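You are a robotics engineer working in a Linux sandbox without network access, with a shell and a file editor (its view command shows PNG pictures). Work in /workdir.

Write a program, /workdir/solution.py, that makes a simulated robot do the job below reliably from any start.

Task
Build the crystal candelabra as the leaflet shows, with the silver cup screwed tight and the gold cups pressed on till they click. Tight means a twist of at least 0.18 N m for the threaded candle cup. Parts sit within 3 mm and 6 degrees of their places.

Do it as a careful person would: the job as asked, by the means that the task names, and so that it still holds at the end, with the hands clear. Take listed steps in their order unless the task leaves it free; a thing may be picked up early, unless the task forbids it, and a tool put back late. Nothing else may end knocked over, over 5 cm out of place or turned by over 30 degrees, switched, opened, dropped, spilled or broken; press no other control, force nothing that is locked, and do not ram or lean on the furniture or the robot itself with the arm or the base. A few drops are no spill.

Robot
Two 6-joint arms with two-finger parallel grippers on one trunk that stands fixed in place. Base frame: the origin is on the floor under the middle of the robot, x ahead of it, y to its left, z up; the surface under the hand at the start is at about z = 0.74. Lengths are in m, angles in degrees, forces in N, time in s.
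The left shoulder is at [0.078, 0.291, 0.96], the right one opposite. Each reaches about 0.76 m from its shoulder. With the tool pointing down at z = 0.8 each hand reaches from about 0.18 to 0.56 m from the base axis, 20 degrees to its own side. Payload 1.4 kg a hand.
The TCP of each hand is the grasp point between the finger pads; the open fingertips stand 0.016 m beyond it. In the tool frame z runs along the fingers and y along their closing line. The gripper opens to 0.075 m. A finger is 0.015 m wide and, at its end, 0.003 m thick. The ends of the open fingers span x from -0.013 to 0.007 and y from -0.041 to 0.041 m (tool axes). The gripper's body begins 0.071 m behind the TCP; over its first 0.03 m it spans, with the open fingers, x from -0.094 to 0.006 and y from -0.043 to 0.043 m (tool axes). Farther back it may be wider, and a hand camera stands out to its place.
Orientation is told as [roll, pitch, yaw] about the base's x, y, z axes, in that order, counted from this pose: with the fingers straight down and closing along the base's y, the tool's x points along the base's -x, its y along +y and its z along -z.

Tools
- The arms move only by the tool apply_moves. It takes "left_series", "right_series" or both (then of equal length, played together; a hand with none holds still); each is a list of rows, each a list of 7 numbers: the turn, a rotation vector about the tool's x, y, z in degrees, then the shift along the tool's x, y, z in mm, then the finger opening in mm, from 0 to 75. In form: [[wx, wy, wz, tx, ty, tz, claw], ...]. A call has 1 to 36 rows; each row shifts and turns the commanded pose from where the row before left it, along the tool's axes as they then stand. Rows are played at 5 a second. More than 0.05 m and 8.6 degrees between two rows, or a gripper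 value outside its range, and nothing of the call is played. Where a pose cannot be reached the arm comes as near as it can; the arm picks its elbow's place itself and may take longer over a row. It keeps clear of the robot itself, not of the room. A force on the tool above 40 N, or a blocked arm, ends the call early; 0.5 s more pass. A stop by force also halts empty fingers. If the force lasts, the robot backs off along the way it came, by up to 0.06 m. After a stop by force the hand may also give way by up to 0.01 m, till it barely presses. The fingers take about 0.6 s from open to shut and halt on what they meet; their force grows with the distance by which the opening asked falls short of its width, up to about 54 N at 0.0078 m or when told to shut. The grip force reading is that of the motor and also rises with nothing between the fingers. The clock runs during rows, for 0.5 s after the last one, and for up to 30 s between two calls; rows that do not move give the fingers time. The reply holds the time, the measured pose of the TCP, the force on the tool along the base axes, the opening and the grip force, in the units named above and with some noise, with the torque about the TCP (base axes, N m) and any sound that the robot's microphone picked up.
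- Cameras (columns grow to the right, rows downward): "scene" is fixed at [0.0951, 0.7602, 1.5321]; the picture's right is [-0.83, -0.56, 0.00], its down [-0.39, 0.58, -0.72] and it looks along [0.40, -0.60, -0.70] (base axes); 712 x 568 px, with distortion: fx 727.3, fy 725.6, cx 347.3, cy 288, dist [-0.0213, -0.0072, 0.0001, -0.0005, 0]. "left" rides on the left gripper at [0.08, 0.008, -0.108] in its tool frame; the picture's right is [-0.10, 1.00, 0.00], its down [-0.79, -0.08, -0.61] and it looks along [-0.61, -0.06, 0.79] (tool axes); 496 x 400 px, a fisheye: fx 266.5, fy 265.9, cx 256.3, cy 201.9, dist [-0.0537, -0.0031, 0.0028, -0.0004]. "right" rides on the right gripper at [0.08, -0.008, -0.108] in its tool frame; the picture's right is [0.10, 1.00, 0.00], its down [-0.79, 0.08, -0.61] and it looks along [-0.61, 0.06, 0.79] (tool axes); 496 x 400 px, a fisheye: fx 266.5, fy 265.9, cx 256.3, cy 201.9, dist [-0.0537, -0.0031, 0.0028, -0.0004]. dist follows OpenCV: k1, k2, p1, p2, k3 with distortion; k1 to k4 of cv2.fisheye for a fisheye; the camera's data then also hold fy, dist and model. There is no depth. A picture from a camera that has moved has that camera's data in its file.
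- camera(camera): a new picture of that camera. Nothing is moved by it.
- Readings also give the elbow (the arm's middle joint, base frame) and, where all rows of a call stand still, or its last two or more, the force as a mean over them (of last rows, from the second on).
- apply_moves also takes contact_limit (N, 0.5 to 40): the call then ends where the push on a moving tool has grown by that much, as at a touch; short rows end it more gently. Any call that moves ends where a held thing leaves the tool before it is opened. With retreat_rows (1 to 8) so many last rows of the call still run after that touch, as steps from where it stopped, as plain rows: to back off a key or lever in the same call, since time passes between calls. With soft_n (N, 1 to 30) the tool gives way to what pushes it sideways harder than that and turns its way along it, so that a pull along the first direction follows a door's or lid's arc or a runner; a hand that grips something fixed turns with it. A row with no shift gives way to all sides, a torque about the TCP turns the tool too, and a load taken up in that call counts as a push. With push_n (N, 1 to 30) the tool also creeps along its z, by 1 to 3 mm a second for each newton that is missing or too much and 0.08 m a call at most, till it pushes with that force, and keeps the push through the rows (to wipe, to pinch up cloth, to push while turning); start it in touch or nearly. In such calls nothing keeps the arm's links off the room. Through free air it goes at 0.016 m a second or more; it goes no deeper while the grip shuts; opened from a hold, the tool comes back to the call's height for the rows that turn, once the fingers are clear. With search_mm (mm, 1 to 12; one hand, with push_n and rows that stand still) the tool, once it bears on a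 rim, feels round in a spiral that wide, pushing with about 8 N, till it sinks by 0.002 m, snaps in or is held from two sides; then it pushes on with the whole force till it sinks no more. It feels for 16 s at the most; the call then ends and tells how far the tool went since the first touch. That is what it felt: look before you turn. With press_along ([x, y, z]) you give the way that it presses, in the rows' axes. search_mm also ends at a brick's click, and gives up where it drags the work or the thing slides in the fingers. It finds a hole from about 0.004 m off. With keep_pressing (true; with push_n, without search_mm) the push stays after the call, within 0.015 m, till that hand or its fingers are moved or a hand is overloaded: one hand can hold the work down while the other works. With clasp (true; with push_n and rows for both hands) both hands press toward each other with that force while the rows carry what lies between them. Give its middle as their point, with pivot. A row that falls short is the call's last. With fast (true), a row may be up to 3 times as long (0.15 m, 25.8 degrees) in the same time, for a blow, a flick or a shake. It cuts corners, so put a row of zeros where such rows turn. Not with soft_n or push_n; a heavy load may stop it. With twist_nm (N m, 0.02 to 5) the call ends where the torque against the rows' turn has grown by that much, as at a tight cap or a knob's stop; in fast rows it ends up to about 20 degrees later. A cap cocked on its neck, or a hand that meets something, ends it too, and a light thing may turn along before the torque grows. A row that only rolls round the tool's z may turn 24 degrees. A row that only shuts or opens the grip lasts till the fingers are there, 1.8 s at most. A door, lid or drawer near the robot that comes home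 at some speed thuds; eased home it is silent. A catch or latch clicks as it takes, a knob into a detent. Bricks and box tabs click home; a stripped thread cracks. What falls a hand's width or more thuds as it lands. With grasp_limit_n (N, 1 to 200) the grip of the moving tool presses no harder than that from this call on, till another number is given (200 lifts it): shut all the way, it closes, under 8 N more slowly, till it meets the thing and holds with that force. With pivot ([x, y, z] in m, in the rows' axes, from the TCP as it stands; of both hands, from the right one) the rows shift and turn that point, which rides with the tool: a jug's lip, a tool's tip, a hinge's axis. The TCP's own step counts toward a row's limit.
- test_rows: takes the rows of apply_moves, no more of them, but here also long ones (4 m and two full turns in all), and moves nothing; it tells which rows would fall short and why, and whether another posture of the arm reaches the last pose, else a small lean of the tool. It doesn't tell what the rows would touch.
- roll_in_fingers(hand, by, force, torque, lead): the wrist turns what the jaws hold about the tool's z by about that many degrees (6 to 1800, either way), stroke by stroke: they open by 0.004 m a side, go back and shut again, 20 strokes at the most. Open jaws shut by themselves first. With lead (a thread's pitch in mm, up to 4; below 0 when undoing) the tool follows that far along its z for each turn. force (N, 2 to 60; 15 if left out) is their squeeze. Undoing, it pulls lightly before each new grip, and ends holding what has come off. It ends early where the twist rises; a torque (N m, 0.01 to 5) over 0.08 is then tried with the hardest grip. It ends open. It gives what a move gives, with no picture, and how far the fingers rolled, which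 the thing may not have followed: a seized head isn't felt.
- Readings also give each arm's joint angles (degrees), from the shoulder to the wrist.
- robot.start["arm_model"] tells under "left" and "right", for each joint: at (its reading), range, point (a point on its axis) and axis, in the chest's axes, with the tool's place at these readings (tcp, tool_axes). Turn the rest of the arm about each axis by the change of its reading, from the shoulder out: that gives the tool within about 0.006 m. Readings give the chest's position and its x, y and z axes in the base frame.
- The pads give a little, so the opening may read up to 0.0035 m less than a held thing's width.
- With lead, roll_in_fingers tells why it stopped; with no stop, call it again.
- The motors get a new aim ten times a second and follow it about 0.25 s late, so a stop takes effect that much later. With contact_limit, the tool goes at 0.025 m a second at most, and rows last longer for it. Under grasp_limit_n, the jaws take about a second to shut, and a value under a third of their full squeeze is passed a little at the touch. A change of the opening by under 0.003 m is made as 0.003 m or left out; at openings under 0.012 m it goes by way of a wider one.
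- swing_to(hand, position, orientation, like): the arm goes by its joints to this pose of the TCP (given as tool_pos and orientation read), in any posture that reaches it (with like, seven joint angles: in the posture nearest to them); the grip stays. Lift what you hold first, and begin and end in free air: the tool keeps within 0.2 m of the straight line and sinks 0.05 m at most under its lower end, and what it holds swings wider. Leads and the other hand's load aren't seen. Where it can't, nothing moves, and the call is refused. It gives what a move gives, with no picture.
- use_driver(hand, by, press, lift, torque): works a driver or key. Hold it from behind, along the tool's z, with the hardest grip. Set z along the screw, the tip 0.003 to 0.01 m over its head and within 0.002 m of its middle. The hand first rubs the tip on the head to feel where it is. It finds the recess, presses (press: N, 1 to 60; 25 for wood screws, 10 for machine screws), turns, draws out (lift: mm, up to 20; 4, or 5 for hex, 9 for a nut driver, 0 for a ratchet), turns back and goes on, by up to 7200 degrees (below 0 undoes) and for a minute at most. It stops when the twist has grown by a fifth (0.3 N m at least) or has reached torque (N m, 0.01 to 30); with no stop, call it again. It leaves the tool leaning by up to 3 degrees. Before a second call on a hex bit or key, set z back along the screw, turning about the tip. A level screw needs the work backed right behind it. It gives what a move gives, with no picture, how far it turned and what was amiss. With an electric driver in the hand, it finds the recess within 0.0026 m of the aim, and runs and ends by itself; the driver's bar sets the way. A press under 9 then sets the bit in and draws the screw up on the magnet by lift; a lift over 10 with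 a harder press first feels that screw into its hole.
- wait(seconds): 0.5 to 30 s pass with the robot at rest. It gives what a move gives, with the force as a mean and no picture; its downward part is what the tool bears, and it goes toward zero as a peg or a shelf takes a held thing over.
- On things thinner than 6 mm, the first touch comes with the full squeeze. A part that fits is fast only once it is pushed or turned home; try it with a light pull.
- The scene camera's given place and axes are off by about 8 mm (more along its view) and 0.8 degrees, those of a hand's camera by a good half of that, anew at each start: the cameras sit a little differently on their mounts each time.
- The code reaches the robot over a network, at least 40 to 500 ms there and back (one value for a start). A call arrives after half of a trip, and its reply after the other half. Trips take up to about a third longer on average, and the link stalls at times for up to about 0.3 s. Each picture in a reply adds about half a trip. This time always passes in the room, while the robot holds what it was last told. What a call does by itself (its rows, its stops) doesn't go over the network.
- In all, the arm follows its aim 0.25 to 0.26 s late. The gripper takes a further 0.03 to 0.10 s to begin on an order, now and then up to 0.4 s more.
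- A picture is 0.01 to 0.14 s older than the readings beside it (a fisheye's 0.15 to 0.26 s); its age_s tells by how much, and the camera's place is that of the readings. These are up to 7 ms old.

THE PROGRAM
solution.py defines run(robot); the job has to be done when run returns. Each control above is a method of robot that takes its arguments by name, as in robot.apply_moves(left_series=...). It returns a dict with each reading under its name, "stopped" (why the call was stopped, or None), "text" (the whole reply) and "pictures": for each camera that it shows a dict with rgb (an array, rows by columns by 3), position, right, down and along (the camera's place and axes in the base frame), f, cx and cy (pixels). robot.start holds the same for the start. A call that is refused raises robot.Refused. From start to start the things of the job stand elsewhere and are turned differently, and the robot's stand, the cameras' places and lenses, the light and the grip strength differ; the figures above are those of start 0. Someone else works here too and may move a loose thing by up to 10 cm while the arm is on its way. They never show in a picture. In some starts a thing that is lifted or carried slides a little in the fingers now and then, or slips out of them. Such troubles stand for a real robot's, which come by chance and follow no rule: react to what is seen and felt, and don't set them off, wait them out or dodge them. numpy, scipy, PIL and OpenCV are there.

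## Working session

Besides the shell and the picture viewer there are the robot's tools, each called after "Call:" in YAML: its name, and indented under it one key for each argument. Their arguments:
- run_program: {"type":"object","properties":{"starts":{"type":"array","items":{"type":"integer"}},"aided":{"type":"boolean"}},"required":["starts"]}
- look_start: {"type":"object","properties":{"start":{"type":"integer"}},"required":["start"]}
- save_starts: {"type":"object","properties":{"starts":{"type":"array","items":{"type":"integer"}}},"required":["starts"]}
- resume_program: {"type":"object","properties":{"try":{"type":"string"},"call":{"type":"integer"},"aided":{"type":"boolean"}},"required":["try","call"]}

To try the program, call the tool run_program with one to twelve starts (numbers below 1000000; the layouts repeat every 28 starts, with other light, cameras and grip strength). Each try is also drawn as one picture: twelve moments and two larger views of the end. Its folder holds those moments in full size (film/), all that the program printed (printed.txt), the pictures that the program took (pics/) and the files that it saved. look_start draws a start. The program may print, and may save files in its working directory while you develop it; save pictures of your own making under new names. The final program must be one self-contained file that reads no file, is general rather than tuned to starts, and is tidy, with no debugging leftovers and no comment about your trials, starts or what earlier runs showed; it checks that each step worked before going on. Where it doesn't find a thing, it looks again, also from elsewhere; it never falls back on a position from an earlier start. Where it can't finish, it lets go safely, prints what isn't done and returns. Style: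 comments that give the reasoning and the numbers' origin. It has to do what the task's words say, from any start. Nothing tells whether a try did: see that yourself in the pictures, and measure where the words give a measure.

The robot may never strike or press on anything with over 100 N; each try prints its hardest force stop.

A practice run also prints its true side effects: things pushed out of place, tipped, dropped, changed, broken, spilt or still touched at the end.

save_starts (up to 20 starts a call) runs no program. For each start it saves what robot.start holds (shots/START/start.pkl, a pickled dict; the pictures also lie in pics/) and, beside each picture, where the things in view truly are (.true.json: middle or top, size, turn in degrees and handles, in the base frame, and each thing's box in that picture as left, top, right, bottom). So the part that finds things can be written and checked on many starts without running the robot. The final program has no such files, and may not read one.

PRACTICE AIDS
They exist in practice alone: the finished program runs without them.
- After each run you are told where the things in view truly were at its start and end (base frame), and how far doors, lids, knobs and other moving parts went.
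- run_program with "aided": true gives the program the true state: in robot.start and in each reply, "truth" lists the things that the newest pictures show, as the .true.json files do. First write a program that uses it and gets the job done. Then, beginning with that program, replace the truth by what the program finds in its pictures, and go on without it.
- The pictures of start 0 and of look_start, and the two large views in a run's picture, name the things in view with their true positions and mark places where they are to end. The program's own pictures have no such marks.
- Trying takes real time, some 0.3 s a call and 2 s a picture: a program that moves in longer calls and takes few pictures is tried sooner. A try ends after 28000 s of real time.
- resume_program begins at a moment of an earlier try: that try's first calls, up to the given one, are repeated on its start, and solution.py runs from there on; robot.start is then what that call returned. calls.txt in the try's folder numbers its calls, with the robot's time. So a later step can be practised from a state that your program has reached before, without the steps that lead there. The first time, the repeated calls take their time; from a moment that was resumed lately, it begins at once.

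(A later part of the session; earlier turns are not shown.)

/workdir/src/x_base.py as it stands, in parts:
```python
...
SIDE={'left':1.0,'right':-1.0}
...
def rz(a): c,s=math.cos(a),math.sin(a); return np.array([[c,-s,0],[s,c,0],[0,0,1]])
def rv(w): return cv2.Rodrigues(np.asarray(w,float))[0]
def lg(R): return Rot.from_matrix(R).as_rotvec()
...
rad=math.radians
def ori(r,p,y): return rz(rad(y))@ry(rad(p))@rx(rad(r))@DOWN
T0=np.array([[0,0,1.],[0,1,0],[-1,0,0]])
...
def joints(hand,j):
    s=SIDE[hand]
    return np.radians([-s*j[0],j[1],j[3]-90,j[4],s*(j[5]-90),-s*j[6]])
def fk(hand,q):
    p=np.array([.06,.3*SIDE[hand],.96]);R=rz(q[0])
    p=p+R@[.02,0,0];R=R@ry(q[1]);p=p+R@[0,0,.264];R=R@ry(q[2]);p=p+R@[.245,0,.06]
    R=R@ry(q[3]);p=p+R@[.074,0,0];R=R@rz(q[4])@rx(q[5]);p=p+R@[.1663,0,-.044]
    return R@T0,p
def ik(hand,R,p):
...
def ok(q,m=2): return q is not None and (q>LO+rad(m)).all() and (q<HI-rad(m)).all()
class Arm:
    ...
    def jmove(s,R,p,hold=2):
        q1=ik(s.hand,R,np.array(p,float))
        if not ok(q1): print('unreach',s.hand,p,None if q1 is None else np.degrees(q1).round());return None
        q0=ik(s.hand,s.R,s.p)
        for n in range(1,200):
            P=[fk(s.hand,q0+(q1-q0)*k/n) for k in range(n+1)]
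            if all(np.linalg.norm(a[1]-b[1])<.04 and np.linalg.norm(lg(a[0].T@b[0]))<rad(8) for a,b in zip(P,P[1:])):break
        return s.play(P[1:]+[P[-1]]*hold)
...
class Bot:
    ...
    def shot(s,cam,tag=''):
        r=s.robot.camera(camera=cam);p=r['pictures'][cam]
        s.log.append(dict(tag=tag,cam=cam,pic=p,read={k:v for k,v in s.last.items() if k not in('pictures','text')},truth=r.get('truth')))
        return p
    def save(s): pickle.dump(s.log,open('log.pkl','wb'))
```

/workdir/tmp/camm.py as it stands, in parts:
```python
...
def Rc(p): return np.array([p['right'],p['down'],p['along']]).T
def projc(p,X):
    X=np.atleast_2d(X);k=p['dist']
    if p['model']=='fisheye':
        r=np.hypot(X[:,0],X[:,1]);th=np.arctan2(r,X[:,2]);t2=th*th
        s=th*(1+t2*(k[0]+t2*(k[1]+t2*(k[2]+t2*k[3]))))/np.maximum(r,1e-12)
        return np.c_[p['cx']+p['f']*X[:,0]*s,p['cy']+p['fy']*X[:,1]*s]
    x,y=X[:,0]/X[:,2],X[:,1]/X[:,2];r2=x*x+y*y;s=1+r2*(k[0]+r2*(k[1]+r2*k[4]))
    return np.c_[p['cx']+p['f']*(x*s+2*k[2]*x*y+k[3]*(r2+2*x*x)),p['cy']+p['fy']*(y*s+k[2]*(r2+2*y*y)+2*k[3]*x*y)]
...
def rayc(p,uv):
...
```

```bash
cd /workdir; python3 -c "
import pickle
L=pickle.load(open('runs/004_start0/log.pkl','rb'))
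print(L[3]['truth'][:5]); print(L[3]['pic'].keys())"; ls runs/004_start0/pics | head -20
```

```text
[{'name': 'candelabra foot', 'centre': [0.593, 0.098, 0.825], 'size': [0.132, 0.132, 0.17], 'yaw': 177.0, 'tilt': 0, 'foot_top_z': [0.74, 0.91]}, {'name': 'large crystal ball', 'centre': [0.558, 0.48, 0.757], 'size': [0.042, 0.04, 0.034], 'yaw': 179.0, 'tilt': 0, 'foot_top_z': [0.74, 0.774]}, {'name': 'spacer ring', 'centre': [0.503, -0.009, 0.747], 'size': [0.028, 0.027, 0.014], 'yaw': 154.0, 'tilt': 0, 'foot_top_z': [0.74, 0.754]}, {'name': 'large crystal ball', 'centre': [0.494, -0.072, 0.757], 'size': [0.042, 0.04, 0.034], 'yaw': -54.0, 'tilt': 0, 'foot_top_z': [0.74, 0.774]}, {'name': 'cross arm', 'centre': [0.377, 0.332, 0.761], 'size': [0.266, 0.141, 0.042], 'yaw': -92.0, 'tilt': 0, 'foot_top_z': [0.74, 0.782]}]
dict_keys(['position', 'right', 'down', 'along', 'f', 'cx', 'cy', 'fy', 'dist', 'model', 'age_s', 'rgb'])
000_left.json
000_left.png
000_right.json
000_right.png
000_scene.json
000_scene.png
002_right.json
002_right.png
005_left.json
005_left.png
007_left.json
007_left.png
010_left.json
010_left.png
012_left.json
012_left.png
015_left.json
015_left.png
017_left.json
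017_left.png
```

```bash
cd /workdir; cat > tmp/t.py <<'E'
import pickle,sys,json;sys.path.insert(0,'tmp');sys.path.insert(0,'src')
from camm import *;from x_base import *
from scipy.optimize import least_squares
np.set_printoptions(precision=1,suppress=True,linewidth=170)
for s0 in range(16):
  d=pickle.load(open(f'shots/{s0}/start.pkl','rb'))
  for h in ['left','right','scene']:
    p=d['pictures'][h];H,W=p['rgb'].shape[:2]
    T=[t for t in json.load(open(f'shots/{s0}/pics/000_{h}.true.json'))['things'] if 'box' in t and t['name'] not in('cross arm','candelabra foot') and min(t['box'][:2])>2 and t['box'][2]<W-2 and t['box'][3]<H-2]
    if len(T)<6: continue
    X=np.array([t['centre'] for t in T]);U=np.array([[(t['box'][0]+t['box'][2])/2,(t['box'][1]+t['box'][3])/2] for t in T])
    tp=np.array(d[h+'_tool_pos']) if h!='scene' else p['position']
    def f(x):
        D=rv(x[:3]);c=tp+D@(p['position']-tp)+x[3:]
        return (projc(p,(X-c)@(D@Rc(p)))-U).ravel()
    s=least_squares(f,np.zeros(6),loss='soft_l1')
    print(s0,h,len(T),'raw',np.abs(f(np.zeros(6))).mean().round(1),'fit',np.abs(s.fun).mean().round(2),'rot',np.degrees(s.x[:3]),'tcp',s.x[3:]*1000)
E
python3 tmp/t.py
```

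```text
0 left 13 raw 4.9 fit 0.79 rot [-0.4 -2.1 -0.7] tcp [ 1.8 -6.1 -4.4]
0 right 10 raw 8.2 fit 1.01 rot [-2.8  0.5  1.1] tcp [  4.9 -10.6  -3.6]
0 scene 13 raw 3.4 fit 1.01 rot [-0.1 -0.   0.2] tcp [ 5.   0.1 -0. ]
1 left 9 raw 7.4 fit 0.71 rot [3.  0.5 0.6] tcp [18.  -1.  -5.5]
1 right 8 raw 5.4 fit 1.49 rot [ 0.7  2.8 -3.3] tcp [ 0.9 -0.3  3.9]
1 scene 12 raw 3.9 fit 0.29 rot [0.1 0.1 0.6] tcp [-8.  -7.7  1.2]
2 left 11 raw 2.8 fit 0.9 rot [ 0.3 -1.6 -0.3] tcp [ 1.5 -4.6 -0.4]
2 right 10 raw 10.4 fit 0.73 rot [2.3 0.9 4.1] tcp [ 6.1  3.2 -0.3]
2 scene 12 raw 3.9 fit 0.76 rot [-0.2  0.9  0.4] tcp [-7.8  9.2 26.4]
3 left 11 raw 6.2 fit 1.08 rot [-2.4  0.7  0.4] tcp [ 7.6 -5.3 -1.5]
3 right 6 raw 5.3 fit 0.42 rot [-0.4  0.5 -1.2] tcp [ -4.1   4.8 -16.2]
3 scene 13 raw 2.7 fit 0.35 rot [-0.9 -2.3  0.3] tcp [-37.2   7.9  -2.2]
4 left 10 raw 3.5 fit 0.74 rot [-0.3  2.4  0.9] tcp [ 0.1 -9.   3.3]
4 right 9 raw 7.9 fit 1.0 rot [-1.5  0.1 -0.7] tcp [-0.1 -9.8 -8.4]
4 scene 13 raw 3.8 fit 1.11 rot [ 0.3 -0.   0.7] tcp [ 1.8 -9.  -1. ]
5 left 10 raw 7.9 fit 0.92 rot [-0.2  1.3 -3.1] tcp [ 1.5 -6.6  6.5]
5 right 10 raw 6.4 fit 1.2 rot [-1.8  0.6  3. ] tcp [-1.7 -1.5  1.9]
5 scene 12 raw 4.9 fit 1.13 rot [0.6 0.8 0.3] tcp [ 14.8 -35.8  25.3]
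6 left 11 raw 6.8 fit 1.18 rot [ 2.1  3.6 -1.5] tcp [ 1.1 -2.4  0.7]
6 right 12 raw 7.0 fit 1.14 rot [ 1.  -1.7  3.9] tcp [-7.5 -1.7  6.3]
6 scene 13 raw 8.1 fit 0.49 rot [1.2 0.1 1.3] tcp [ 13.7 -25.3   3. ]
7 left 11 raw 2.8 fit 0.83 rot [-0.5  2.3 -0.6] tcp [ 4.9 -1.9  6.8]
7 right 8 raw 2.5 fit 0.61 rot [ 2.1 -0.4  1.1] tcp [  4.7  -3.3 -10.6]
7 scene 12 raw 4.6 fit 1.17 rot [ 1.4 -0.7 -0. ] tcp [ -0.4 -19.5 -27.6]
8 left 11 raw 9.8 fit 2.09 rot [ 4.   2.6 -2.6] tcp [ 9.6  0.9 -1.5]
8 right 12 raw 6.0 fit 0.95 rot [2.4 3.3 1.4] tcp [  5.1  -8.6 -11. ]
8 scene 12 raw 1.5 fit 0.93 rot [0.1 0.7 0.2] tcp [11.8 -4.1 20.9]
9 left 7 raw 3.7 fit 0.83 rot [-0.  -0.9 -2. ] tcp [  2.3   7.1 -12. ]
9 right 8 raw 3.1 fit 0.67 rot [2.7 2.3 0.8] tcp [ 22.   -0.8 -11.2]
9 scene 14 raw 7.0 fit 1.18 rot [ 1.3 -0.5  0.5] tcp [  2.9   5.2 -25.8]
10 left 13 raw 12.6 fit 0.79 rot [3.4 4.1 1.5] tcp [ 6.7  8.6 -1.4]
10 right 7 raw 9.0 fit 0.35 rot [-0.1  0.7  1.7] tcp [-9.9  8.5  0.9]
10 scene 13 raw 8.4 fit 0.74 rot [0.5 2.9 0.6] tcp [ 25.7   2.8 -15.1]
11 left 9 raw 5.2 fit 1.0 rot [-0.8  3.   2.1] tcp [-4.7  3.6  2.6]
11 right 6 raw 11.8 fit 0.55 rot [-3.  -1.5  4.8] tcp [-3.6 -1.5 -5.8]
11 scene 12 raw 4.3 fit 0.51 rot [-0.6  0.6 -0.3] tcp [10.9  7.6  4.4]
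12 left 12 raw 12.3 fit 0.78 rot [ 3.9  4.5 -0.8] tcp [ 4.8  2.1 -0.2]
12 right 7 raw 6.3 fit 0.54 rot [0.7 2.7 1.6] tcp [ 2.1 -2.5  0.5]
12 scene 13 raw 4.0 fit 0.67 rot [ 1.6  0.2 -0.8] tcp [ 4.4 -3.7 21.3]
13 left 14 raw 7.2 fit 0.7 rot [-1.8 -0.4  1.3] tcp [-1.3 -8.2  7.1]
13 right 10 raw 10.1 fit 0.68 rot [ 1.  -2.4  4.8] tcp [-0.1  9.7 -4.2]
13 scene 14 raw 4.2 fit 0.71 rot [-0.2  0.8  0. ] tcp [-2.  -2.5  0.2]
14 left 13 raw 7.5 fit 0.92 rot [2.7 1.3 2.8] tcp [0.4 0.7 6. ]
14 right 9 raw 15.3 fit 0.38 rot [0.3 0.7 5.8] tcp [-3.2 -0.3  4.9]
14 scene 13 raw 2.5 fit 1.48 rot [ 0.5 -0.9 -0.4] tcp [-3.6 -2.2 -6.1]
15 left 9 raw 2.9 fit 0.53 rot [0.6 1.8 1.4] tcp [-6.7 -1.9  6.7]
15 right 12 raw 3.9 fit 0.68 rot [ 1.2 -1.9  0.9] tcp [ 5.7 -1.3 -6.6]
15 scene 14 raw 1.2 fit 0.73 rot [ 0.4 -0.1 -0.2] tcp [-2.4 -1.  13.9]
```

```bash
cd /workdir; cat > tmp/e3.py <<'E'
def run(robot):
    b=Bot(robot);rng=np.random.default_rng(1)
    truth=robot.start['truth']
    tall=[np.array(t['centre'][:2]) for t in truth if t['name'] in('candelabra foot','taper candle')]
    def safe(h,q):
        R,p=fk(h,q)
        for loc in ([0,0,.02],[.08,0,-.108],[-.09,0,-.07],[0,.06,-.05],[0,-.06,-.05],[-.044,0,-.2]):
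            x=p+R@loc
            if x[2]<.84 or x[0]>.66: return False
            if x[2]<.95 and min(np.linalg.norm(x[:2]-t) for t in tall)<.09: return False
        return p[1]*SIDE[h]>-.1 and p[1]*SIDE[h]<.55 and p[0]>.25
    for h in SIDE:
        a=b.arm[h];a.jmove(ori(0,-20,20*SIDE[h]),[.33,.5*SIDE[h],1.0])
    for h in SIDE:
        a=b.arm[h];n=0;q0=ik(h,a.R,a.p);first=None
        while n<44:
            p=np.array([rng.uniform(.28,.6),SIDE[h]*rng.uniform(-.08,.45),rng.uniform(.85,1.05)])
            base=math.degrees(math.atan2(p[1]-.3*SIDE[h],p[0]-.06))
            R=ori(0,-rng.uniform(-5,65),base+rng.uniform(-50,50))@rz(rad(rng.uniform(-35,35)))
            if n>=36: R,p=first[0 if n%2 else n-35]
            q=ik(h,R,p)
            if not ok(q,3): continue
            cam=p+R@[.08,0,-.108];al=R@[-.61,0,.79];to=np.array([.6,0,.78])-cam
            if al@to/np.linalg.norm(to)<math.cos(rad(45)): continue
            if not all(safe(h,q0+(q-q0)*k/10) for k in range(1,11)):
                if n>=36: n+=1
                continue
            first=(first or [])+[(R,p)]
            a.jmove(R,p);b.shot(h,'cal');q0=q;n+=1
        a.jmove(ori(0,-20,20*SIDE[h]),[.33,.5*SIDE[h],1.0])
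    b.shot('scene','park')
    b.save()
E
cat src/x_base.py tmp/e3.py > solution.py
```

```text
(no output)
```

Call:
run_program:
  starts: [0,1,14]
  aided: true

```text
start 0: the program ran to its end; ended at 296 s after 181 calls; force stops 0; side effects: none; picture: runs/005_start0/film.png
truly, at the start (base frame, m): candelabra foot middle [0.593, 0.098, 0.825], turned 177.0 degrees; large crystal ball middle [0.558, 0.48, 0.757], turned 179.0 degrees; spacer ring middle [0.503, -0.009, 0.747], turned 154.0 degrees; large crystal ball middle [0.494, -0.072, 0.757], turned -54.0 degrees; cross arm middle [0.375, 0.275, 0.761], turned -90.0 degrees; small crystal ball middle [0.494, 0.473, 0.755], turned 12.0 degrees; drip dish middle [0.405, -0.082, 0.746], turned 130.0 degrees; drip dish middle [0.264, -0.048, 0.746], turned -59.0 degrees; drip dish middle [0.314, -0.134, 0.746], turned -173.0 degrees; taper candle middle [0.579, -0.202, 0.798], turned -92.0 degrees; taper candle middle [0.577, -0.263, 0.798], turned -92.0 degrees; taper candle middle [0.574, -0.325, 0.798], turned -92.0 degrees; crystal drop middle [0.505, 0.294, 0.746], turned -125.0 degrees; crystal drop middle [0.456, 0.045, 0.746], turned 74.0 degrees; crystal drop middle [0.727, 0.462, 0.746], turned -122.0 degrees; crystal drop middle [0.627, 0.453, 0.746], turned 91.0 degrees
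truly, at the end (base frame, m): candelabra foot middle [0.593, 0.098, 0.825], turned 177.0 degrees; large crystal ball middle [0.558, 0.48, 0.757], turned 179.0 degrees; spacer ring middle [0.503, -0.009, 0.747], turned 154.0 degrees; large crystal ball middle [0.494, -0.072, 0.757], turned -54.0 degrees; cross arm middle [0.375, 0.275, 0.761], turned -90.0 degrees; small crystal ball middle [0.494, 0.473, 0.755], turned 12.0 degrees; drip dish middle [0.405, -0.082, 0.746], turned 130.0 degrees; drip dish middle [0.264, -0.048, 0.746], turned -59.0 degrees; drip dish middle [0.314, -0.134, 0.746], turned -173.0 degrees; taper candle middle [0.579, -0.202, 0.798], turned -92.0 degrees; taper candle middle [0.577, -0.263, 0.798], turned -92.0 degrees; taper candle middle [0.574, -0.325, 0.798], turned -92.0 degrees; crystal drop middle [0.505, 0.294, 0.746], turned -125.0 degrees; crystal drop middle [0.456, 0.045, 0.746], turned 74.0 degrees; crystal drop middle [0.727, 0.462, 0.746], turned -122.0 degrees; crystal drop middle [0.627, 0.453, 0.746], turned 91.0 degrees

start 1: the program ran to its end; ended at 269 s after 181 calls; force stops 0; side effects: none; picture: runs/005_start1/film.png
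truly, at the start (base frame, m): candelabra foot middle [0.508, 0.027, 0.825], turned -95.0 degrees; large crystal ball middle [0.645, 0.146, 0.757], turned -31.0 degrees; spacer ring middle [0.353, -0.027, 0.747], turned 65.0 degrees; large crystal ball middle [0.397, 0.055, 0.757], turned 87.0 degrees; cross arm middle [0.366, 0.286, 0.761], turned 76.0 degrees; small crystal ball middle [0.515, 0.273, 0.755], turned -24.0 degrees; drip dish middle [0.54, -0.105, 0.746], turned 180.0 degrees; drip dish middle [0.418, -0.307, 0.746], turned 49.0 degrees; drip dish middle [0.329, -0.27, 0.746], turned 23.0 degrees; taper candle middle [0.64, -0.11, 0.798], turned -93.0 degrees; taper candle middle [0.637, -0.172, 0.798], turned -93.0 degrees; taper candle middle [0.634, -0.234, 0.798], turned -93.0 degrees; crystal drop middle [0.699, 0.472, 0.746], turned 75.0 degrees; crystal drop middle [0.646, 0.072, 0.746], turned -92.0 degrees; crystal drop middle [0.618, 0.47, 0.746], turned 40.0 degrees; crystal drop middle [0.558, 0.147, 0.746], turned 102.0 degrees
truly, at the end (base frame, m): candelabra foot middle [0.508, 0.027, 0.825], turned -95.0 degrees; large crystal ball middle [0.645, 0.146, 0.757], turned -31.0 degrees; spacer ring middle [0.353, -0.027, 0.747], turned 65.0 degrees; large crystal ball middle [0.397, 0.055, 0.757], turned 87.0 degrees; cross arm middle [0.366, 0.286, 0.761], turned 76.0 degrees; small crystal ball middle [0.515, 0.273, 0.755], turned -24.0 degrees; drip dish middle [0.54, -0.105, 0.746], turned 180.0 degrees; drip dish middle [0.418, -0.307, 0.746], turned 49.0 degrees; drip dish middle [0.329, -0.27, 0.746], turned 23.0 degrees; taper candle middle [0.64, -0.11, 0.798], turned -93.0 degrees; taper candle middle [0.637, -0.172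, 0.798], turned -93.0 degrees; taper candle middle [0.634, -0.234, 0.798], turned -93.0 degrees; crystal drop middle [0.699, 0.472, 0.746], turned 75.0 degrees; crystal drop middle [0.646, 0.072, 0.746], turned -92.0 degrees; crystal drop middle [0.618, 0.47, 0.746], turned 40.0 degrees; crystal drop middle [0.558, 0.147, 0.746], turned 102.0 degrees

start 14: the program ran to its end; ended at 244 s after 181 calls; force stops 0; side effects: none; picture: runs/005_start14/film.png
truly, at the start (base frame, m): candelabra foot middle [0.529, 0.06, 0.825], turned 75.0 degrees; large crystal ball middle [0.479, 0.471, 0.757], turned -131.0 degrees; spacer ring middle [0.623, 0.287, 0.747], turned -85.0 degrees; large crystal ball middle [0.44, 0.208, 0.757], turned -159.0 degrees; cross arm middle [0.325, 0.275, 0.761], turned -90.0 degrees; small crystal ball middle [0.362, -0.036, 0.755], turned 129.0 degrees; drip dish middle [0.392, -0.422, 0.746], turned 160.0 degrees; drip dish middle [0.373, -0.119, 0.746], turned 118.0 degrees; drip dish middle [0.245, -0.139, 0.746], turned -161.0 degrees; taper candle middle [0.572, -0.11, 0.798], turned -107.0 degrees; taper candle middle [0.554, -0.169, 0.798], turned -107.0 degrees; taper candle middle [0.536, -0.228, 0.798], turned -107.0 degrees; crystal drop middle [0.466, 0.367, 0.746], turned -99.0 degrees; crystal drop middle [0.619, 0.365, 0.746], turned 145.0 degrees; crystal drop middle [0.504, 0.2, 0.746], turned 5.0 degrees; crystal drop middle [0.372, 0.047, 0.746], turned 141.0 degrees
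truly, at the end (base frame, m): candelabra foot middle [0.529, 0.06, 0.825], turned 75.0 degrees; large crystal ball middle [0.479, 0.471, 0.757], turned -131.0 degrees; spacer ring middle [0.623, 0.287, 0.747], turned -85.0 degrees; large crystal ball middle [0.44, 0.208, 0.757], turned -159.0 degrees; cross arm middle [0.325, 0.275, 0.761], turned -90.0 degrees; small crystal ball middle [0.362, -0.036, 0.755], turned 129.0 degrees; drip dish middle [0.392, -0.422, 0.746], turned 160.0 degrees; drip dish middle [0.373, -0.119, 0.746], turned 118.0 degrees; drip dish middle [0.245, -0.139, 0.746], turned -161.0 degrees; taper candle middle [0.572, -0.11, 0.798], turned -107.0 degrees; taper candle middle [0.554, -0.169, 0.798], turned -107.0 degrees; taper candle middle [0.536, -0.228, 0.798], turned -107.0 degrees; crystal drop middle [0.466, 0.367, 0.746], turned -99.0 degrees; crystal drop middle [0.619, 0.365, 0.746], turned 145.0 degrees; crystal drop middle [0.504, 0.2, 0.746], turned 5.0 degrees; crystal drop middle [0.372, 0.047, 0.746], turned 141.0 degrees
```

```bash
cd /workdir; df -h . | tail -1; cat > tmp/sfm.py <<'E'
import pickle,sys,time;sys.path.insert(0,'tmp');sys.path.insert(0,'src')
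from camm import *;from x_base import *
import scipy.sparse as sp, scipy.sparse.linalg as spl
np.set_printoptions(precision=2,suppress=True,linewidth=170)
run=sys.argv[1]
L=[e for e in pickle.load(open(run+'/log.pkl','rb')) if e['tag']=='cal']
masks={}
for h in SIDE:
    st=np.array([e['pic']['rgb'].max(2) for e in L if e['cam']==h]);m=np.percentile(st,75,axis=0)>85
    masks[h]=cv2.erode(m.astype('u1'),np.ones((13,13),'u1'))
sift=cv2.SIFT_create(contrastThreshold=.02)
F=[]
for e in L:
    p=e['pic'];g=cv2.cvtColor(p['rgb'],cv2.COLOR_RGB2GRAY)
    k,d=sift.detectAndCompute(g,masks[e['cam']]);uv=np.array([a.pt for a in k])-.25;sz=np.array([a.size for a in k]);keep=sz<8
    d=np.sqrt(d/d.sum(1,keepdims=True))
    F.append((uv[keep],d[keep],rayc(p,uv[keep])))
print(np.mean([len(f[0]) for f in F]))
N=len(L);Rs=[Rc(e['pic']) for e in L];Rs=[Rot.from_matrix(R).as_matrix() for R in Rs];Cs=[np.array(e['pic']['position']) for e in L]
R0=[R.copy() for R in Rs];C0=[c.copy() for c in Cs]
M={}
for i in range(N):
    for j in range(i):
        S=F[i][1]@F[j][1].T;a=S.argmax(1);b=S.argmax(0);s=np.sort(S,1)[:,-2:];D=np.sqrt(np.maximum(2-2*s,0))
        ii=np.nonzero((b[a]==np.arange(len(a)))&(D[:,1]<.8*D[:,0]))[0];jj=a[ii]
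        if len(ii)<15: continue
        u,v=F[i][2][ii],F[j][2][jj]
        E,m=cv2.findEssentialMat(u[:,:2]/u[:,2:],v[:,:2]/v[:,2:],np.eye(3),cv2.RANSAC,.999,1/266)
        if m is None or m.sum()<15: continue
        m=m[:,0]>0;M[i,j]=(ii[m],jj[m])
par={}
def find(x):
    while par.setdefault(x,x)!=x: par[x]=par[par[x]];x=par[x]
    return x
mem={}
for (i,j),(ii,jj) in sorted(M.items(),key=lambda t:-len(t[1][0])):
    for a,b in zip(ii,jj):
        x,y=find((i,a)),find((j,b))
        if x==y: continue
        mx,my=mem.get(x,{x[0]}),mem.get(y,{y[0]})
        if mx&my: continue
        par[x]=y;mem[y]=mx|my
tr={}
for x in list(par): tr.setdefault(find(x),[]).append(x)
tr=[t for t in tr.values() if len(t)>=4];print(len(M),len(tr))
ci=np.array([x[0] for t in tr for x in t]);pi=np.array([k for k,t in enumerate(tr) for x in t]);V=np.array([F[x[0]][2][x[1]] for t in tr for x in t])
Rs=np.array(Rs);Cs=np.array(Cs);R0=np.array(R0);C0=np.array(C0);P=len(tr)
def skew(v): z=0*v[:,0];return np.array([[z,-v[:,2],v[:,1]],[v[:,2],z,-v[:,0]],[-v[:,1],v[:,0],z]]).transpose(2,0,1)
w=np.ones(len(ci));X=None
for it in range(40):
    d=np.einsum('nij,nj->ni',Rs[ci],V);Pm=np.eye(3)-d[:,:,None]*d[:,None]
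    for _ in range(2):
        ww=w if X is None else w/np.maximum(np.linalg.norm(X[pi]-Cs[ci],axis=1),.1)**2
        A=np.zeros((P,3,3));B=np.zeros((P,3));np.add.at(A,pi,Pm*ww[:,None,None]);np.add.at(B,pi,np.einsum('nij,nj->ni',Pm,Cs[ci])*ww[:,None])
        X=np.linalg.solve(A+1e-9*np.eye(3),B[...,None])[...,0]
    Y=X[pi]-Cs[ci];dist=np.linalg.norm(Y,axis=1);u=Y/dist[:,None];r=(u-d)*266;e=np.linalg.norm(r,axis=1)
    sg=max(.6,20*.7**it);w=1/(1+(e/sg)**2)**2+1e-6;w[dist<.08]=1e-6
    JX=(np.eye(3)-u[:,:,None]*u[:,None])/dist[:,None,None]*266;Jc=np.concatenate([skew(d)*266,-JX],2)
    U=np.zeros((N,6,6));g=np.zeros((N,6));Vv=np.zeros((P,3,3));gp=np.zeros((P,3));W=np.zeros((N,P,6,3));k=w/sg**2*4
    np.add.at(U,ci,np.einsum('n,nki,nkj->nij',k,Jc,Jc));np.add.at(g,ci,np.einsum('n,nki,nk->ni',k,Jc,r))
    np.add.at(Vv,pi,np.einsum('n,nki,nkj->nij',k,JX,JX));np.add.at(gp,pi,np.einsum('n,nki,nk->ni',k,JX,r));W[ci,pi]=np.einsum('n,nki,nkj->nij',k,Jc,JX)
    pr=np.r_[[1/rad(4)**2]*3,[1/.01**2]*3];U+=np.diag(pr);g+=pr*np.c_[Rot.from_matrix(Rs@R0.transpose(0,2,1)).as_rotvec(),Cs-C0]
    Vi=np.linalg.inv(Vv+1e-2*np.eye(3));WV=np.einsum('cpij,pjk->cipk',W,Vi).reshape(N*6,-1);Wm=W.transpose(0,2,1,3).reshape(N*6,-1)
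    from scipy.linalg import block_diag
    S=block_diag(*U)-WV@Wm.T;dx=-np.linalg.solve(S,g.ravel()-WV@gp.ravel()).reshape(N,6)
    Rs=Rot.from_rotvec(dx[:,:3]).as_matrix()@Rs;Cs=Cs+dx[:,3:]
print('med err',np.median(e),(e<1).mean(),len(e))
cov=np.array([np.linalg.inv(U[i]) for i in range(N)])
pickle.dump(dict(R=Rs,C=Cs,R0=R0,C0=C0,X=X,cov=cov,n=np.bincount(ci,e<1,N),hand=[e['cam'] for e in L],q=np.array([joints(e['cam'],e['read'][e['cam']+'_joint angles']) for e in L]),obs=(ci,pi,V,e)),open(run+'/sfm.pkl','wb'))
for i in range(0,N,4): print(i,L[i]['cam'],np.bincount(ci,e<1,N)[i],np.degrees(lg(Rs[i]@R0[i].T)),(Cs[i]-C0[i])*1e3,np.degrees(np.sqrt(np.diag(cov[i]))[:3]),np.sqrt(np.diag(cov[i]))[3:]*1e3)
E
time python3 tmp/sfm.py runs/005_start0; for s in 1 14; do python3 tmp/sfm.py runs/005_start$s | head -3; done
```

```text
/dev/vda        252G  1.8G   80G   3% /
838.8977272727273
3470 3435
med err 0.34055723563453916 0.7360826598833937 44423
0 left 419.0 [ 1.1  -1.78 -0.78] [0.6  4.27 2.13] [0.01 0.01 0.01] [0.06 0.06 0.12]
4 left 588.0 [-0.   -1.43 -0.76] [-0.08 -2.67 -0.36] [0.01 0.02 0.01] [0.13 0.1  0.15]
8 left 533.0 [ 1.44 -2.12 -0.22] [-0.5   3.47  7.52] [0.01 0.01 0.01] [0.15 0.11 0.15]
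12 left 279.0 [ 0.57 -1.63 -0.77] [-0.84  3.88 -0.35] [0.01 0.02 0.01] [0.13 0.09 0.15]
16 left 415.0 [ 0.71 -1.99 -0.56] [-0.33  3.77  2.68] [0.01 0.01 0.01] [0.13 0.09 0.16]
20 left 558.0 [ 0.64 -2.04 -0.65] [-1.09  3.27  2.41] [0.01 0.02 0.01] [0.16 0.1  0.16]
24 left 497.0 [ 0.39 -1.74 -0.64] [0.22 1.59 1.57] [0.01 0.01 0.01] [0.11 0.11 0.13]
28 left 451.0 [-0.26 -1.51 -0.82] [-1.05 -2.82 -0.19] [0.01 0.01 0.01] [0.11 0.1  0.13]
32 left 479.0 [ 0.55 -1.99 -0.86] [-0.21  2.15  0.92] [0.01 0.01 0.01] [0.1  0.08 0.11]
36 left 436.0 [-0.42 -1.37 -0.84] [-1.89 -7.34 -3.23] [0.02 0.03 0.02] [0.21 0.19 0.29]
40 left 399.0 [ 1.69 -1.91 -0.49] [0.01 3.56 7.96] [0.01 0.01 0.01] [0.11 0.1  0.14]
44 right 333.0 [-3.6   0.2   0.19] [ 4.15 -5.39 -2.57] [0.01 0.01 0.01] [0.07 0.07 0.08]
48 right 331.0 [-2.97  1.21  0.42] [ 2.51 -0.59  1.86] [0.01 0.01 0.01] [0.1  0.11 0.12]
52 right 352.0 [-2.57  2.06  0.28] [1.7  0.69 0.71] [0.01 0.04 0.01] [0.23 0.12 0.22]
56 right 227.0 [-2.41  1.92 -0.02] [ 1.32 -0.46  0.13] [0.01 0.02 0.01] [0.11 0.1  0.17]
60 right 321.0 [-2.75  1.63 -0.  ] [ 1.41 -0.95  0.3 ] [0.01 0.01 0.01] [0.13 0.1  0.15]
64 right 444.0 [-3.78  0.13 -0.09] [ 2.99 -6.86 -4.85] [0.01 0.01 0.01] [0.11 0.13 0.14]
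68 right 470.0 [-3.3   0.8  -0.45] [ 1.81 -5.66 -5.1 ] [0.01 0.02 0.01] [0.15 0.14 0.16]
72 right 108.0 [-2.13  2.23  0.81] [3.36 3.22 2.84] [0.01 0.03 0.01] [0.16 0.14 0.21]
76 right 256.0 [-3.17  1.33 -0.76] [ 0.23 -3.1  -1.16] [0.01 0.02 0.01] [0.13 0.13 0.15]
80 right 444.0 [-1.34  2.04 -0.74] [-1.77  1.41 -4.42] [0.01 0.01 0.01] [0.14 0.09 0.13]
84 right 277.0 [-1.75  2.45 -0.33] [-0.98  3.59 -0.19] [0.01 0.01 0.01] [0.1  0.1  0.11]
804.6363636363636
3255 3194
med err 0.3568676423982186 0.720283007198872 40423
803.1818181818181
3385 3237
med err 0.34425615962961137 0.7233038916030902 41551
real	2m8.461s
user	3m57.967s
sys	0m0.875s
```

```bash
cd /workdir; cat > tmp/errm.py <<'E'
import pickle,sys;sys.path.insert(0,'tmp');sys.path.insert(0,'src')
from x_base import *
from scipy.optimize import least_squares
np.set_printoptions(precision=2,suppress=True,linewidth=170)
def frames(hand,q):
    p=np.array([.06,.3*SIDE[hand],.96]);R=np.eye(3);F=[]
    for k,(off,f,ax) in enumerate([([0,0,0],rz,2),([.02,0,0],ry,1),([0,0,.264],ry,1),([.245,0,.06],ry,1),([.074,0,0],rz,2),([0,0,0],rx,0)]):
        p=p+R@off;R=R@f(q[k]);F.append((p,R,R[:,ax]))
    return F,R@T0,p+R@[.1663,0,-.044]
def grav(F):
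    ms=[(1,1.5,[0,0,.13]),(2,1.0,[.125,0,.05]),(3,.45,[.055,0,.04]),(4,.4,[.035,0,0]),(5,.65,[.065,0,0])]
    return np.array([sum(F[j][2]@np.cross(F[k][0]+F[k][1]@c-F[j][0],[0,0,-9.81*m]) for k,m,c in ms if k>=j) for j in range(6)])
def design(D,terms):
    rows=[];y=[];names=None
    for i,h in enumerate(D['hand']):
        F,Rt,pt=frames(h,D['q'][i]);c=D['C0'][i];cols={};q=D['q'][i];tau=grav(F)
        tw=lambda p,a:np.r_[a,np.cross(a,c-p)]
        for k in range(3): cols[f'G r{k}']=tw(np.array([.4,0,.8]),np.eye(3)[k]);cols[f'G t{k}']=np.r_[0,0,0,np.eye(3)[k]]
        cols['G s']=np.r_[0,0,0,c-[.4,0,.8]]
        for hh in SIDE:
            m=float(hh==h)
            for j in range(6):
                t=m*tw(F[j][0],F[j][2])
                if 'off' in terms: cols[f'{hh} off{j}']=t
                if 'gain' in terms: cols[f'{hh} gain{j}']=t*q[j]
                if 'sin' in terms: cols[f'{hh} sin{j}']=t*np.sin(q[j]);cols[f'{hh} cos{j}']=t*(np.cos(q[j])-1)
                if 'sin2' in terms: cols[f'{hh} sinn{j}']=t*np.sin(2*q[j]);cols[f'{hh} coss{j}']=t*(np.cos(2*q[j])-1)
                if 'grav' in terms and j: cols[f'{hh} grav{j}']=t*tau[j]
                if 'gsign' in terms and j: cols[f'{hh} gsign{j}']=t*np.tanh(tau[j]/.05)
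                if 'back' in terms: cols[f'{hh} back{j}']=t*(np.sign(q[j]-D['q'][i-1][j]) if i and D['hand'][i-1]==h else 0)
                if 'geo' in terms or ('base' in terms and j==0):
                    Rp=F[j-1][1] if j else np.eye(3)
                    for k in range(3): cols[f'{hh} gr{j}{k}']=m*tw(F[j][0],Rp[:,k]);cols[f'{hh} gt{j}{k}']=m*np.r_[0,0,0,Rp[:,k]]
            for k in range(3): cols[f'{hh} mr{k}']=m*tw(c,Rt[:,k]);cols[f'{hh} mt{k}']=m*np.r_[0,0,0,Rt[:,k]]
        rows.append(np.array(list(cols.values())).T);y.append(np.r_[lg(D['R'][i]@D['R0'][i].T),D['C'][i]-D['C0'][i]])
    return np.array(rows),np.array(y),list(cols)
def fit(D,terms,show=False):
    A,y,nm=design(D,terms);w=np.r_[[1/rad(.08)]*3,[1/.0003]*3];good=D['n']>100
    pr=np.array([1/(.004 if 'mt' in n or 'gt' in n else rad(.5) if 'mr' in n or ' gr' in n and 'grav' not in n else .03) for n in nm])
    A2=np.vstack([(A*w[:,None])[good].reshape(-1,len(nm)),np.diag(pr)]);x=np.linalg.lstsq(A2,np.r_[(y*w)[good].ravel(),pr*0],rcond=None)[0]
    r=y-A@x;print(terms,len(nm),'rot',np.degrees(r[good,:3].std(0)),'pos',r[good,3:].std(0)*1e3)
    sd=np.sqrt(np.diag(np.linalg.inv(A2.T@A2)))
    if show: print(', '.join(f"{n} {v*(1e3 if n[-2]=='t' and 'ga' not in n or 'gt' in n or n=='G s' else 57.3):.2f}({s*(1e3 if n[-2]=='t' or 'gt' in n or n=='G s' else 57.3):.2f})" for n,v,s in zip(nm,x,sd)))
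    return r
if __name__=='__main__':
  for s in (0,1,14):
    D=pickle.load(open(f'runs/005_start{s}/sfm.pkl','rb'))
    for t in (['off'],['off','grav'],['off','back'],['off','gain'],['off','sin'],['off','geo'],['off','grav','gsign'],['off','grav','back'],['off','grav','gain'],['off','grav','geo'],['off','grav','back','gsign','sin','sin2','geo']): fit(D,t)
E
python3 tmp/errm.py
```

```text
['off'] 31 rot [0.1  0.11 0.14] pos [0.54 0.55 0.46]
['off', 'grav'] 41 rot [0.06 0.07 0.11] pos [0.48 0.54 0.43]
['off', 'back'] 43 rot [0.08 0.1  0.12] pos [0.55 0.53 0.46]
['off', 'gain'] 43 rot [0.08 0.09 0.1 ] pos [0.46 0.52 0.42]
['off', 'sin'] 55 rot [0.07 0.08 0.1 ] pos [0.43 0.49 0.41]
['off', 'geo'] 103 rot [0.1  0.12 0.11] pos [0.33 0.43 0.41]
['off', 'grav', 'gsign'] 51 rot [0.06 0.07 0.11] pos [0.48 0.53 0.43]
['off', 'grav', 'back'] 53 rot [0.05 0.07 0.1 ] pos [0.49 0.52 0.41]
['off', 'grav', 'gain'] 53 rot [0.06 0.07 0.1 ] pos [0.4  0.51 0.42]
['off', 'grav', 'geo'] 113 rot [0.05 0.07 0.1 ] pos [0.32 0.42 0.35]
['off', 'grav', 'back', 'gsign', 'sin', 'sin2', 'geo'] 183 rot [0.04 0.06 0.07] pos [0.28 0.37 0.32]
['off'] 31 rot [0.11 0.11 0.15] pos [0.47 0.72 0.66]
['off', 'grav'] 41 rot [0.07 0.08 0.12] pos [0.44 0.65 0.6 ]
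['off', 'back'] 43 rot [0.09 0.1  0.12] pos [0.46 0.7  0.65]
['off', 'gain'] 43 rot [0.08 0.09 0.11] pos [0.41 0.67 0.6 ]
['off', 'sin'] 55 rot [0.08 0.09 0.11] pos [0.38 0.59 0.6 ]
['off', 'geo'] 103 rot [0.09 0.12 0.1 ] pos [0.35 0.56 0.44]
['off', 'grav', 'gsign'] 51 rot [0.07 0.08 0.12] pos [0.43 0.64 0.6 ]
['off', 'grav', 'back'] 53 rot [0.07 0.07 0.1 ] pos [0.44 0.63 0.6 ]
['off', 'grav', 'gain'] 53 rot [0.07 0.08 0.11] pos [0.39 0.64 0.57]
['off', 'grav', 'geo'] 113 rot [0.05 0.08 0.1 ] pos [0.34 0.55 0.44]
['off', 'grav', 'back', 'gsign', 'sin', 'sin2', 'geo'] 183 rot [0.04 0.06 0.08] pos [0.29 0.46 0.4 ]
['off'] 31 rot [0.17 0.12 0.14] pos [0.73 0.65 0.6 ]
['off', 'grav'] 41 rot [0.12 0.1  0.11] pos [0.65 0.61 0.58]
['off', 'back'] 43 rot [0.15 0.12 0.11] pos [0.7  0.62 0.58]
['off', 'gain'] 43 rot [0.15 0.13 0.11] pos [0.51 0.6  0.54]
['off', 'sin'] 55 rot [0.14 0.13 0.1 ] pos [0.44 0.59 0.52]
['off', 'geo'] 103 rot [0.11 0.12 0.1 ] pos [0.4  0.47 0.41]
['off', 'grav', 'gsign'] 51 rot [0.12 0.1  0.11] pos [0.65 0.6  0.59]
['off', 'grav', 'back'] 53 rot [0.12 0.1  0.1 ] pos [0.62 0.58 0.57]
['off', 'grav', 'gain'] 53 rot [0.12 0.09 0.11] pos [0.45 0.51 0.52]
['off', 'grav', 'geo'] 113 rot [0.07 0.07 0.11] pos [0.36 0.46 0.38]
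['off', 'grav', 'back', 'gsign', 'sin', 'sin2', 'geo'] 183 rot [0.06 0.07 0.07] pos [0.32 0.42 0.32]
```

```bash
cd /workdir; cat > tmp/t.py <<'E'
import sys;sys.path.insert(0,'tmp')
from errm import *
for s in (0,1,14):
    D=pickle.load(open(f'runs/005_start{s}/sfm.pkl','rb'))
    r=fit(D,['off','grav','back'],True)
    if s==0:
        for i in list(range(0,1))+list(range(30,44)): print(i,D['n'][i],np.degrees(D['q'][i]).round(),np.degrees(r[i,:3]),r[i,3:]*1e3)
E
python3 tmp/t.py
```

```text
['off', 'grav', 'back'] 53 rot [0.05 0.07 0.1 ] pos [0.49 0.52 0.41]
G r0 0.53(0.01), G t0 -1.20(0.14), G r1 -0.45(0.02), G t1 14.69(0.16), G r2 1.64(0.02), G t2 2.60(0.24), G s -5.03(0.27), left off0 -1.78(0.02), left back0 -0.00(0.01), left off1 0.22(0.05), left grav1 0.04(0.00), left back1 -0.02(0.01), left off2 0.17(0.17), left grav2 -0.01(0.03), left back2 0.01(0.01), left off3 -2.23(0.05), left grav3 0.26(0.04), left back3 -0.02(0.01), left off4 -0.34(0.03), left grav4 1.06(0.14), left back4 -0.04(0.01), left off5 0.68(0.46), left grav5 0.00(1.72), left back5 -0.03(0.01), left mr0 -0.10(0.02), left mt0 -4.02(0.12), left mr1 0.22(0.03), left mt1 2.75(1.01), left mr2 -0.03(0.46), left mt2 0.29(0.16), right off0 -1.26(0.02), right back0 0.01(0.01), right off1 0.29(0.05), right grav1 0.04(0.00), right back1 -0.04(0.01), right off2 0.28(0.16), right grav2 0.01(0.03), right back2 -0.03(0.01), right off3 1.97(0.06), right grav3 0.33(0.05), right back3 -0.02(0.01), right off4 -1.81(0.03), right grav4 0.47(0.13), right back4 -0.06(0.02), right off5 -0.64(0.46), right grav5 0.00(1.72), right back5 -0.03(0.01), right mr0 0.28(0.02), right mt0 -2.53(0.14), right mr1 0.14(0.03), right mt1 -1.14(1.01), right mr2 -0.18(0.46), right mt2 -2.60(0.15)
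0 419.0 [ 12.   3.  28.  39. -17.  31.] [ 0.02  0.13 -0.03] [-0.28  0.05  0.12]
30 470.0 [-27. -16.  44.  23.  -8.  22.] [-0.   -0.02  0.23] [-0.1  -0.05 -0.66]
31 236.0 [-33.   1.  20.  49. -15.  68.] [-0.05 -0.03  0.12] [ 0.61  0.36 -0.42]
32 479.0 [-13.  -9.  41.  26. -21.   2.] [-0.   -0.02 -0.11] [-0.58 -0.79  0.13]
33 577.0 [-55.  -8.  15.  46.  30. -66.] [ 0.01  0.01 -0.04] [0.33 0.45 0.26]
34 514.0 [-15.  16.  16.  16. -16.  18.] [-0.03 -0.02  0.14] [-0.29  0.43  0.12]
35 279.0 [-31.  21.  -6.  69.  -2.  16.] [-0.02  0.01  0.04] [ 0.19 -0.09 -0.08]
36 436.0 [-44.  17.  -9.  68.   0.  31.] [-0.04 -0.04 -0.06] [ 0.52 -0.45 -0.47]
37 414.0 [ 11.   4.  28.  38. -17.  31.] [-0.01  0.14  0.04] [-0.27  0.27  0.55]
38 196.0 [-25.   6.  17.  67.  -0.   9.] [-0.05  0.09 -0.13] [ 0.11 -0.3   0.54]
39 425.0 [ 12.   4.  28.  38. -17.  31.] [0.03 0.1  0.03] [-0.41  0.56  0.39]
40 399.0 [ 24. -32.  47.  34. -31.  52.] [-0.   -0.02 -0.04] [ 0.38 -0.3  -0.61]
41 426.0 [ 11.   3.  28.  38. -17.  32.] [0.03 0.13 0.12] [-0.7   0.66 -0.01]
42 557.0 [-56.  20.  -0.  33.  26. -45.] [ 0.02 -0.07 -0.03] [ 0.23 -0.17 -0.05]
43 414.0 [ 11.   4.  28.  38. -17.  31.] [ 0.04  0.09 -0.08] [-0.16  0.13  0.22]
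['off', 'grav', 'back'] 53 rot [0.07 0.07 0.1 ] pos [0.44 0.63 0.6 ]
G r0 -0.18(0.01), G t0 9.58(0.14), G r1 -1.58(0.02), G t1 9.09(0.17), G r2 1.98(0.02), G t2 1.41(0.25), G s 19.72(0.27), left off0 -1.24(0.02), left back0 -0.04(0.01), left off1 0.73(0.05), left grav1 0.04(0.00), left back1 -0.02(0.01), left off2 -0.40(0.18), left grav2 0.03(0.03), left back2 -0.00(0.01), left off3 0.89(0.06), left grav3 0.25(0.05), left back3 -0.04(0.01), left off4 2.11(0.03), left grav4 0.90(0.11), left back4 -0.07(0.01), left off5 -1.17(0.46), left grav5 -0.00(1.72), left back5 -0.04(0.01), left mr0 -0.17(0.02), left mt0 -13.56(0.13), left mr1 -0.24(0.02), left mt1 -0.03(1.01), left mr2 -0.20(0.46), left mt2 8.37(0.17), right off0 -0.41(0.03), right back0 0.01(0.01), right off1 0.35(0.05), right grav1 0.05(0.00), right back1 -0.04(0.01), right off2 0.19(0.17), right grav2 0.04(0.03), right back2 -0.03(0.01), right off3 1.68(0.05), right grav3 0.41(0.05), right back3 -0.03(0.01), right off4 -1.06(0.03), right grav4 0.46(0.15), right back4 -0.04(0.02), right off5 3.22(0.46), right grav5 0.00(1.72), right back5 -0.05(0.01), right mr0 0.06(0.02), right mt0 4.13(0.14), right mr1 0.04(0.03), right mt1 0.61(1.01), right mr2 0.35(0.46), right mt2 -3.54(0.16)
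['off', 'grav', 'back'] 53 rot [0.12 0.1  0.1 ] pos [0.62 0.58 0.57]
G r0 0.19(0.01), G t0 10.59(0.14), G r1 -1.17(0.02), G t1 1.12(0.16), G r2 -1.66(0.02), G t2 6.59(0.26), G s -18.29(0.27), left off0 0.35(0.02), left back0 -0.05(0.01), left off1 0.95(0.05), left grav1 0.02(0.01), left back1 0.04(0.01), left off2 -0.38(0.17), left grav2 0.07(0.03), left back2 0.07(0.01), left off3 1.79(0.06), left grav3 0.36(0.05), left back3 0.00(0.01), left off4 0.94(0.03), left grav4 1.87(0.13), left back4 -0.06(0.01), left off5 -2.68(0.46), left grav5 0.00(1.72), left back5 -0.03(0.01), left mr0 -0.36(0.02), left mt0 2.88(0.13), left mr1 -0.12(0.03), left mt1 -1.45(1.01), left mr2 -0.27(0.46), left mt2 -6.13(0.17), right off0 1.01(0.03), right back0 0.01(0.01), right off1 0.79(0.05), right grav1 0.03(0.00), right back1 -0.03(0.01), right off2 -0.30(0.17), right grav2 0.11(0.03), right back2 0.02(0.01), right off3 0.27(0.06), right grav3 0.19(0.05), right back3 0.02(0.01), right off4 -0.98(0.03), right grav4 0.25(0.15), right back4 -0.07(0.02), right off5 -4.80(0.46), right grav5 0.00(1.72), right back5 -0.04(0.01), right mr0 -0.11(0.02), right mt0 6.04(0.14), right mr1 -0.26(0.03), right mt1 -0.28(1.01), right mr2 -0.39(0.46), right mt2 -8.12(0.16)
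```

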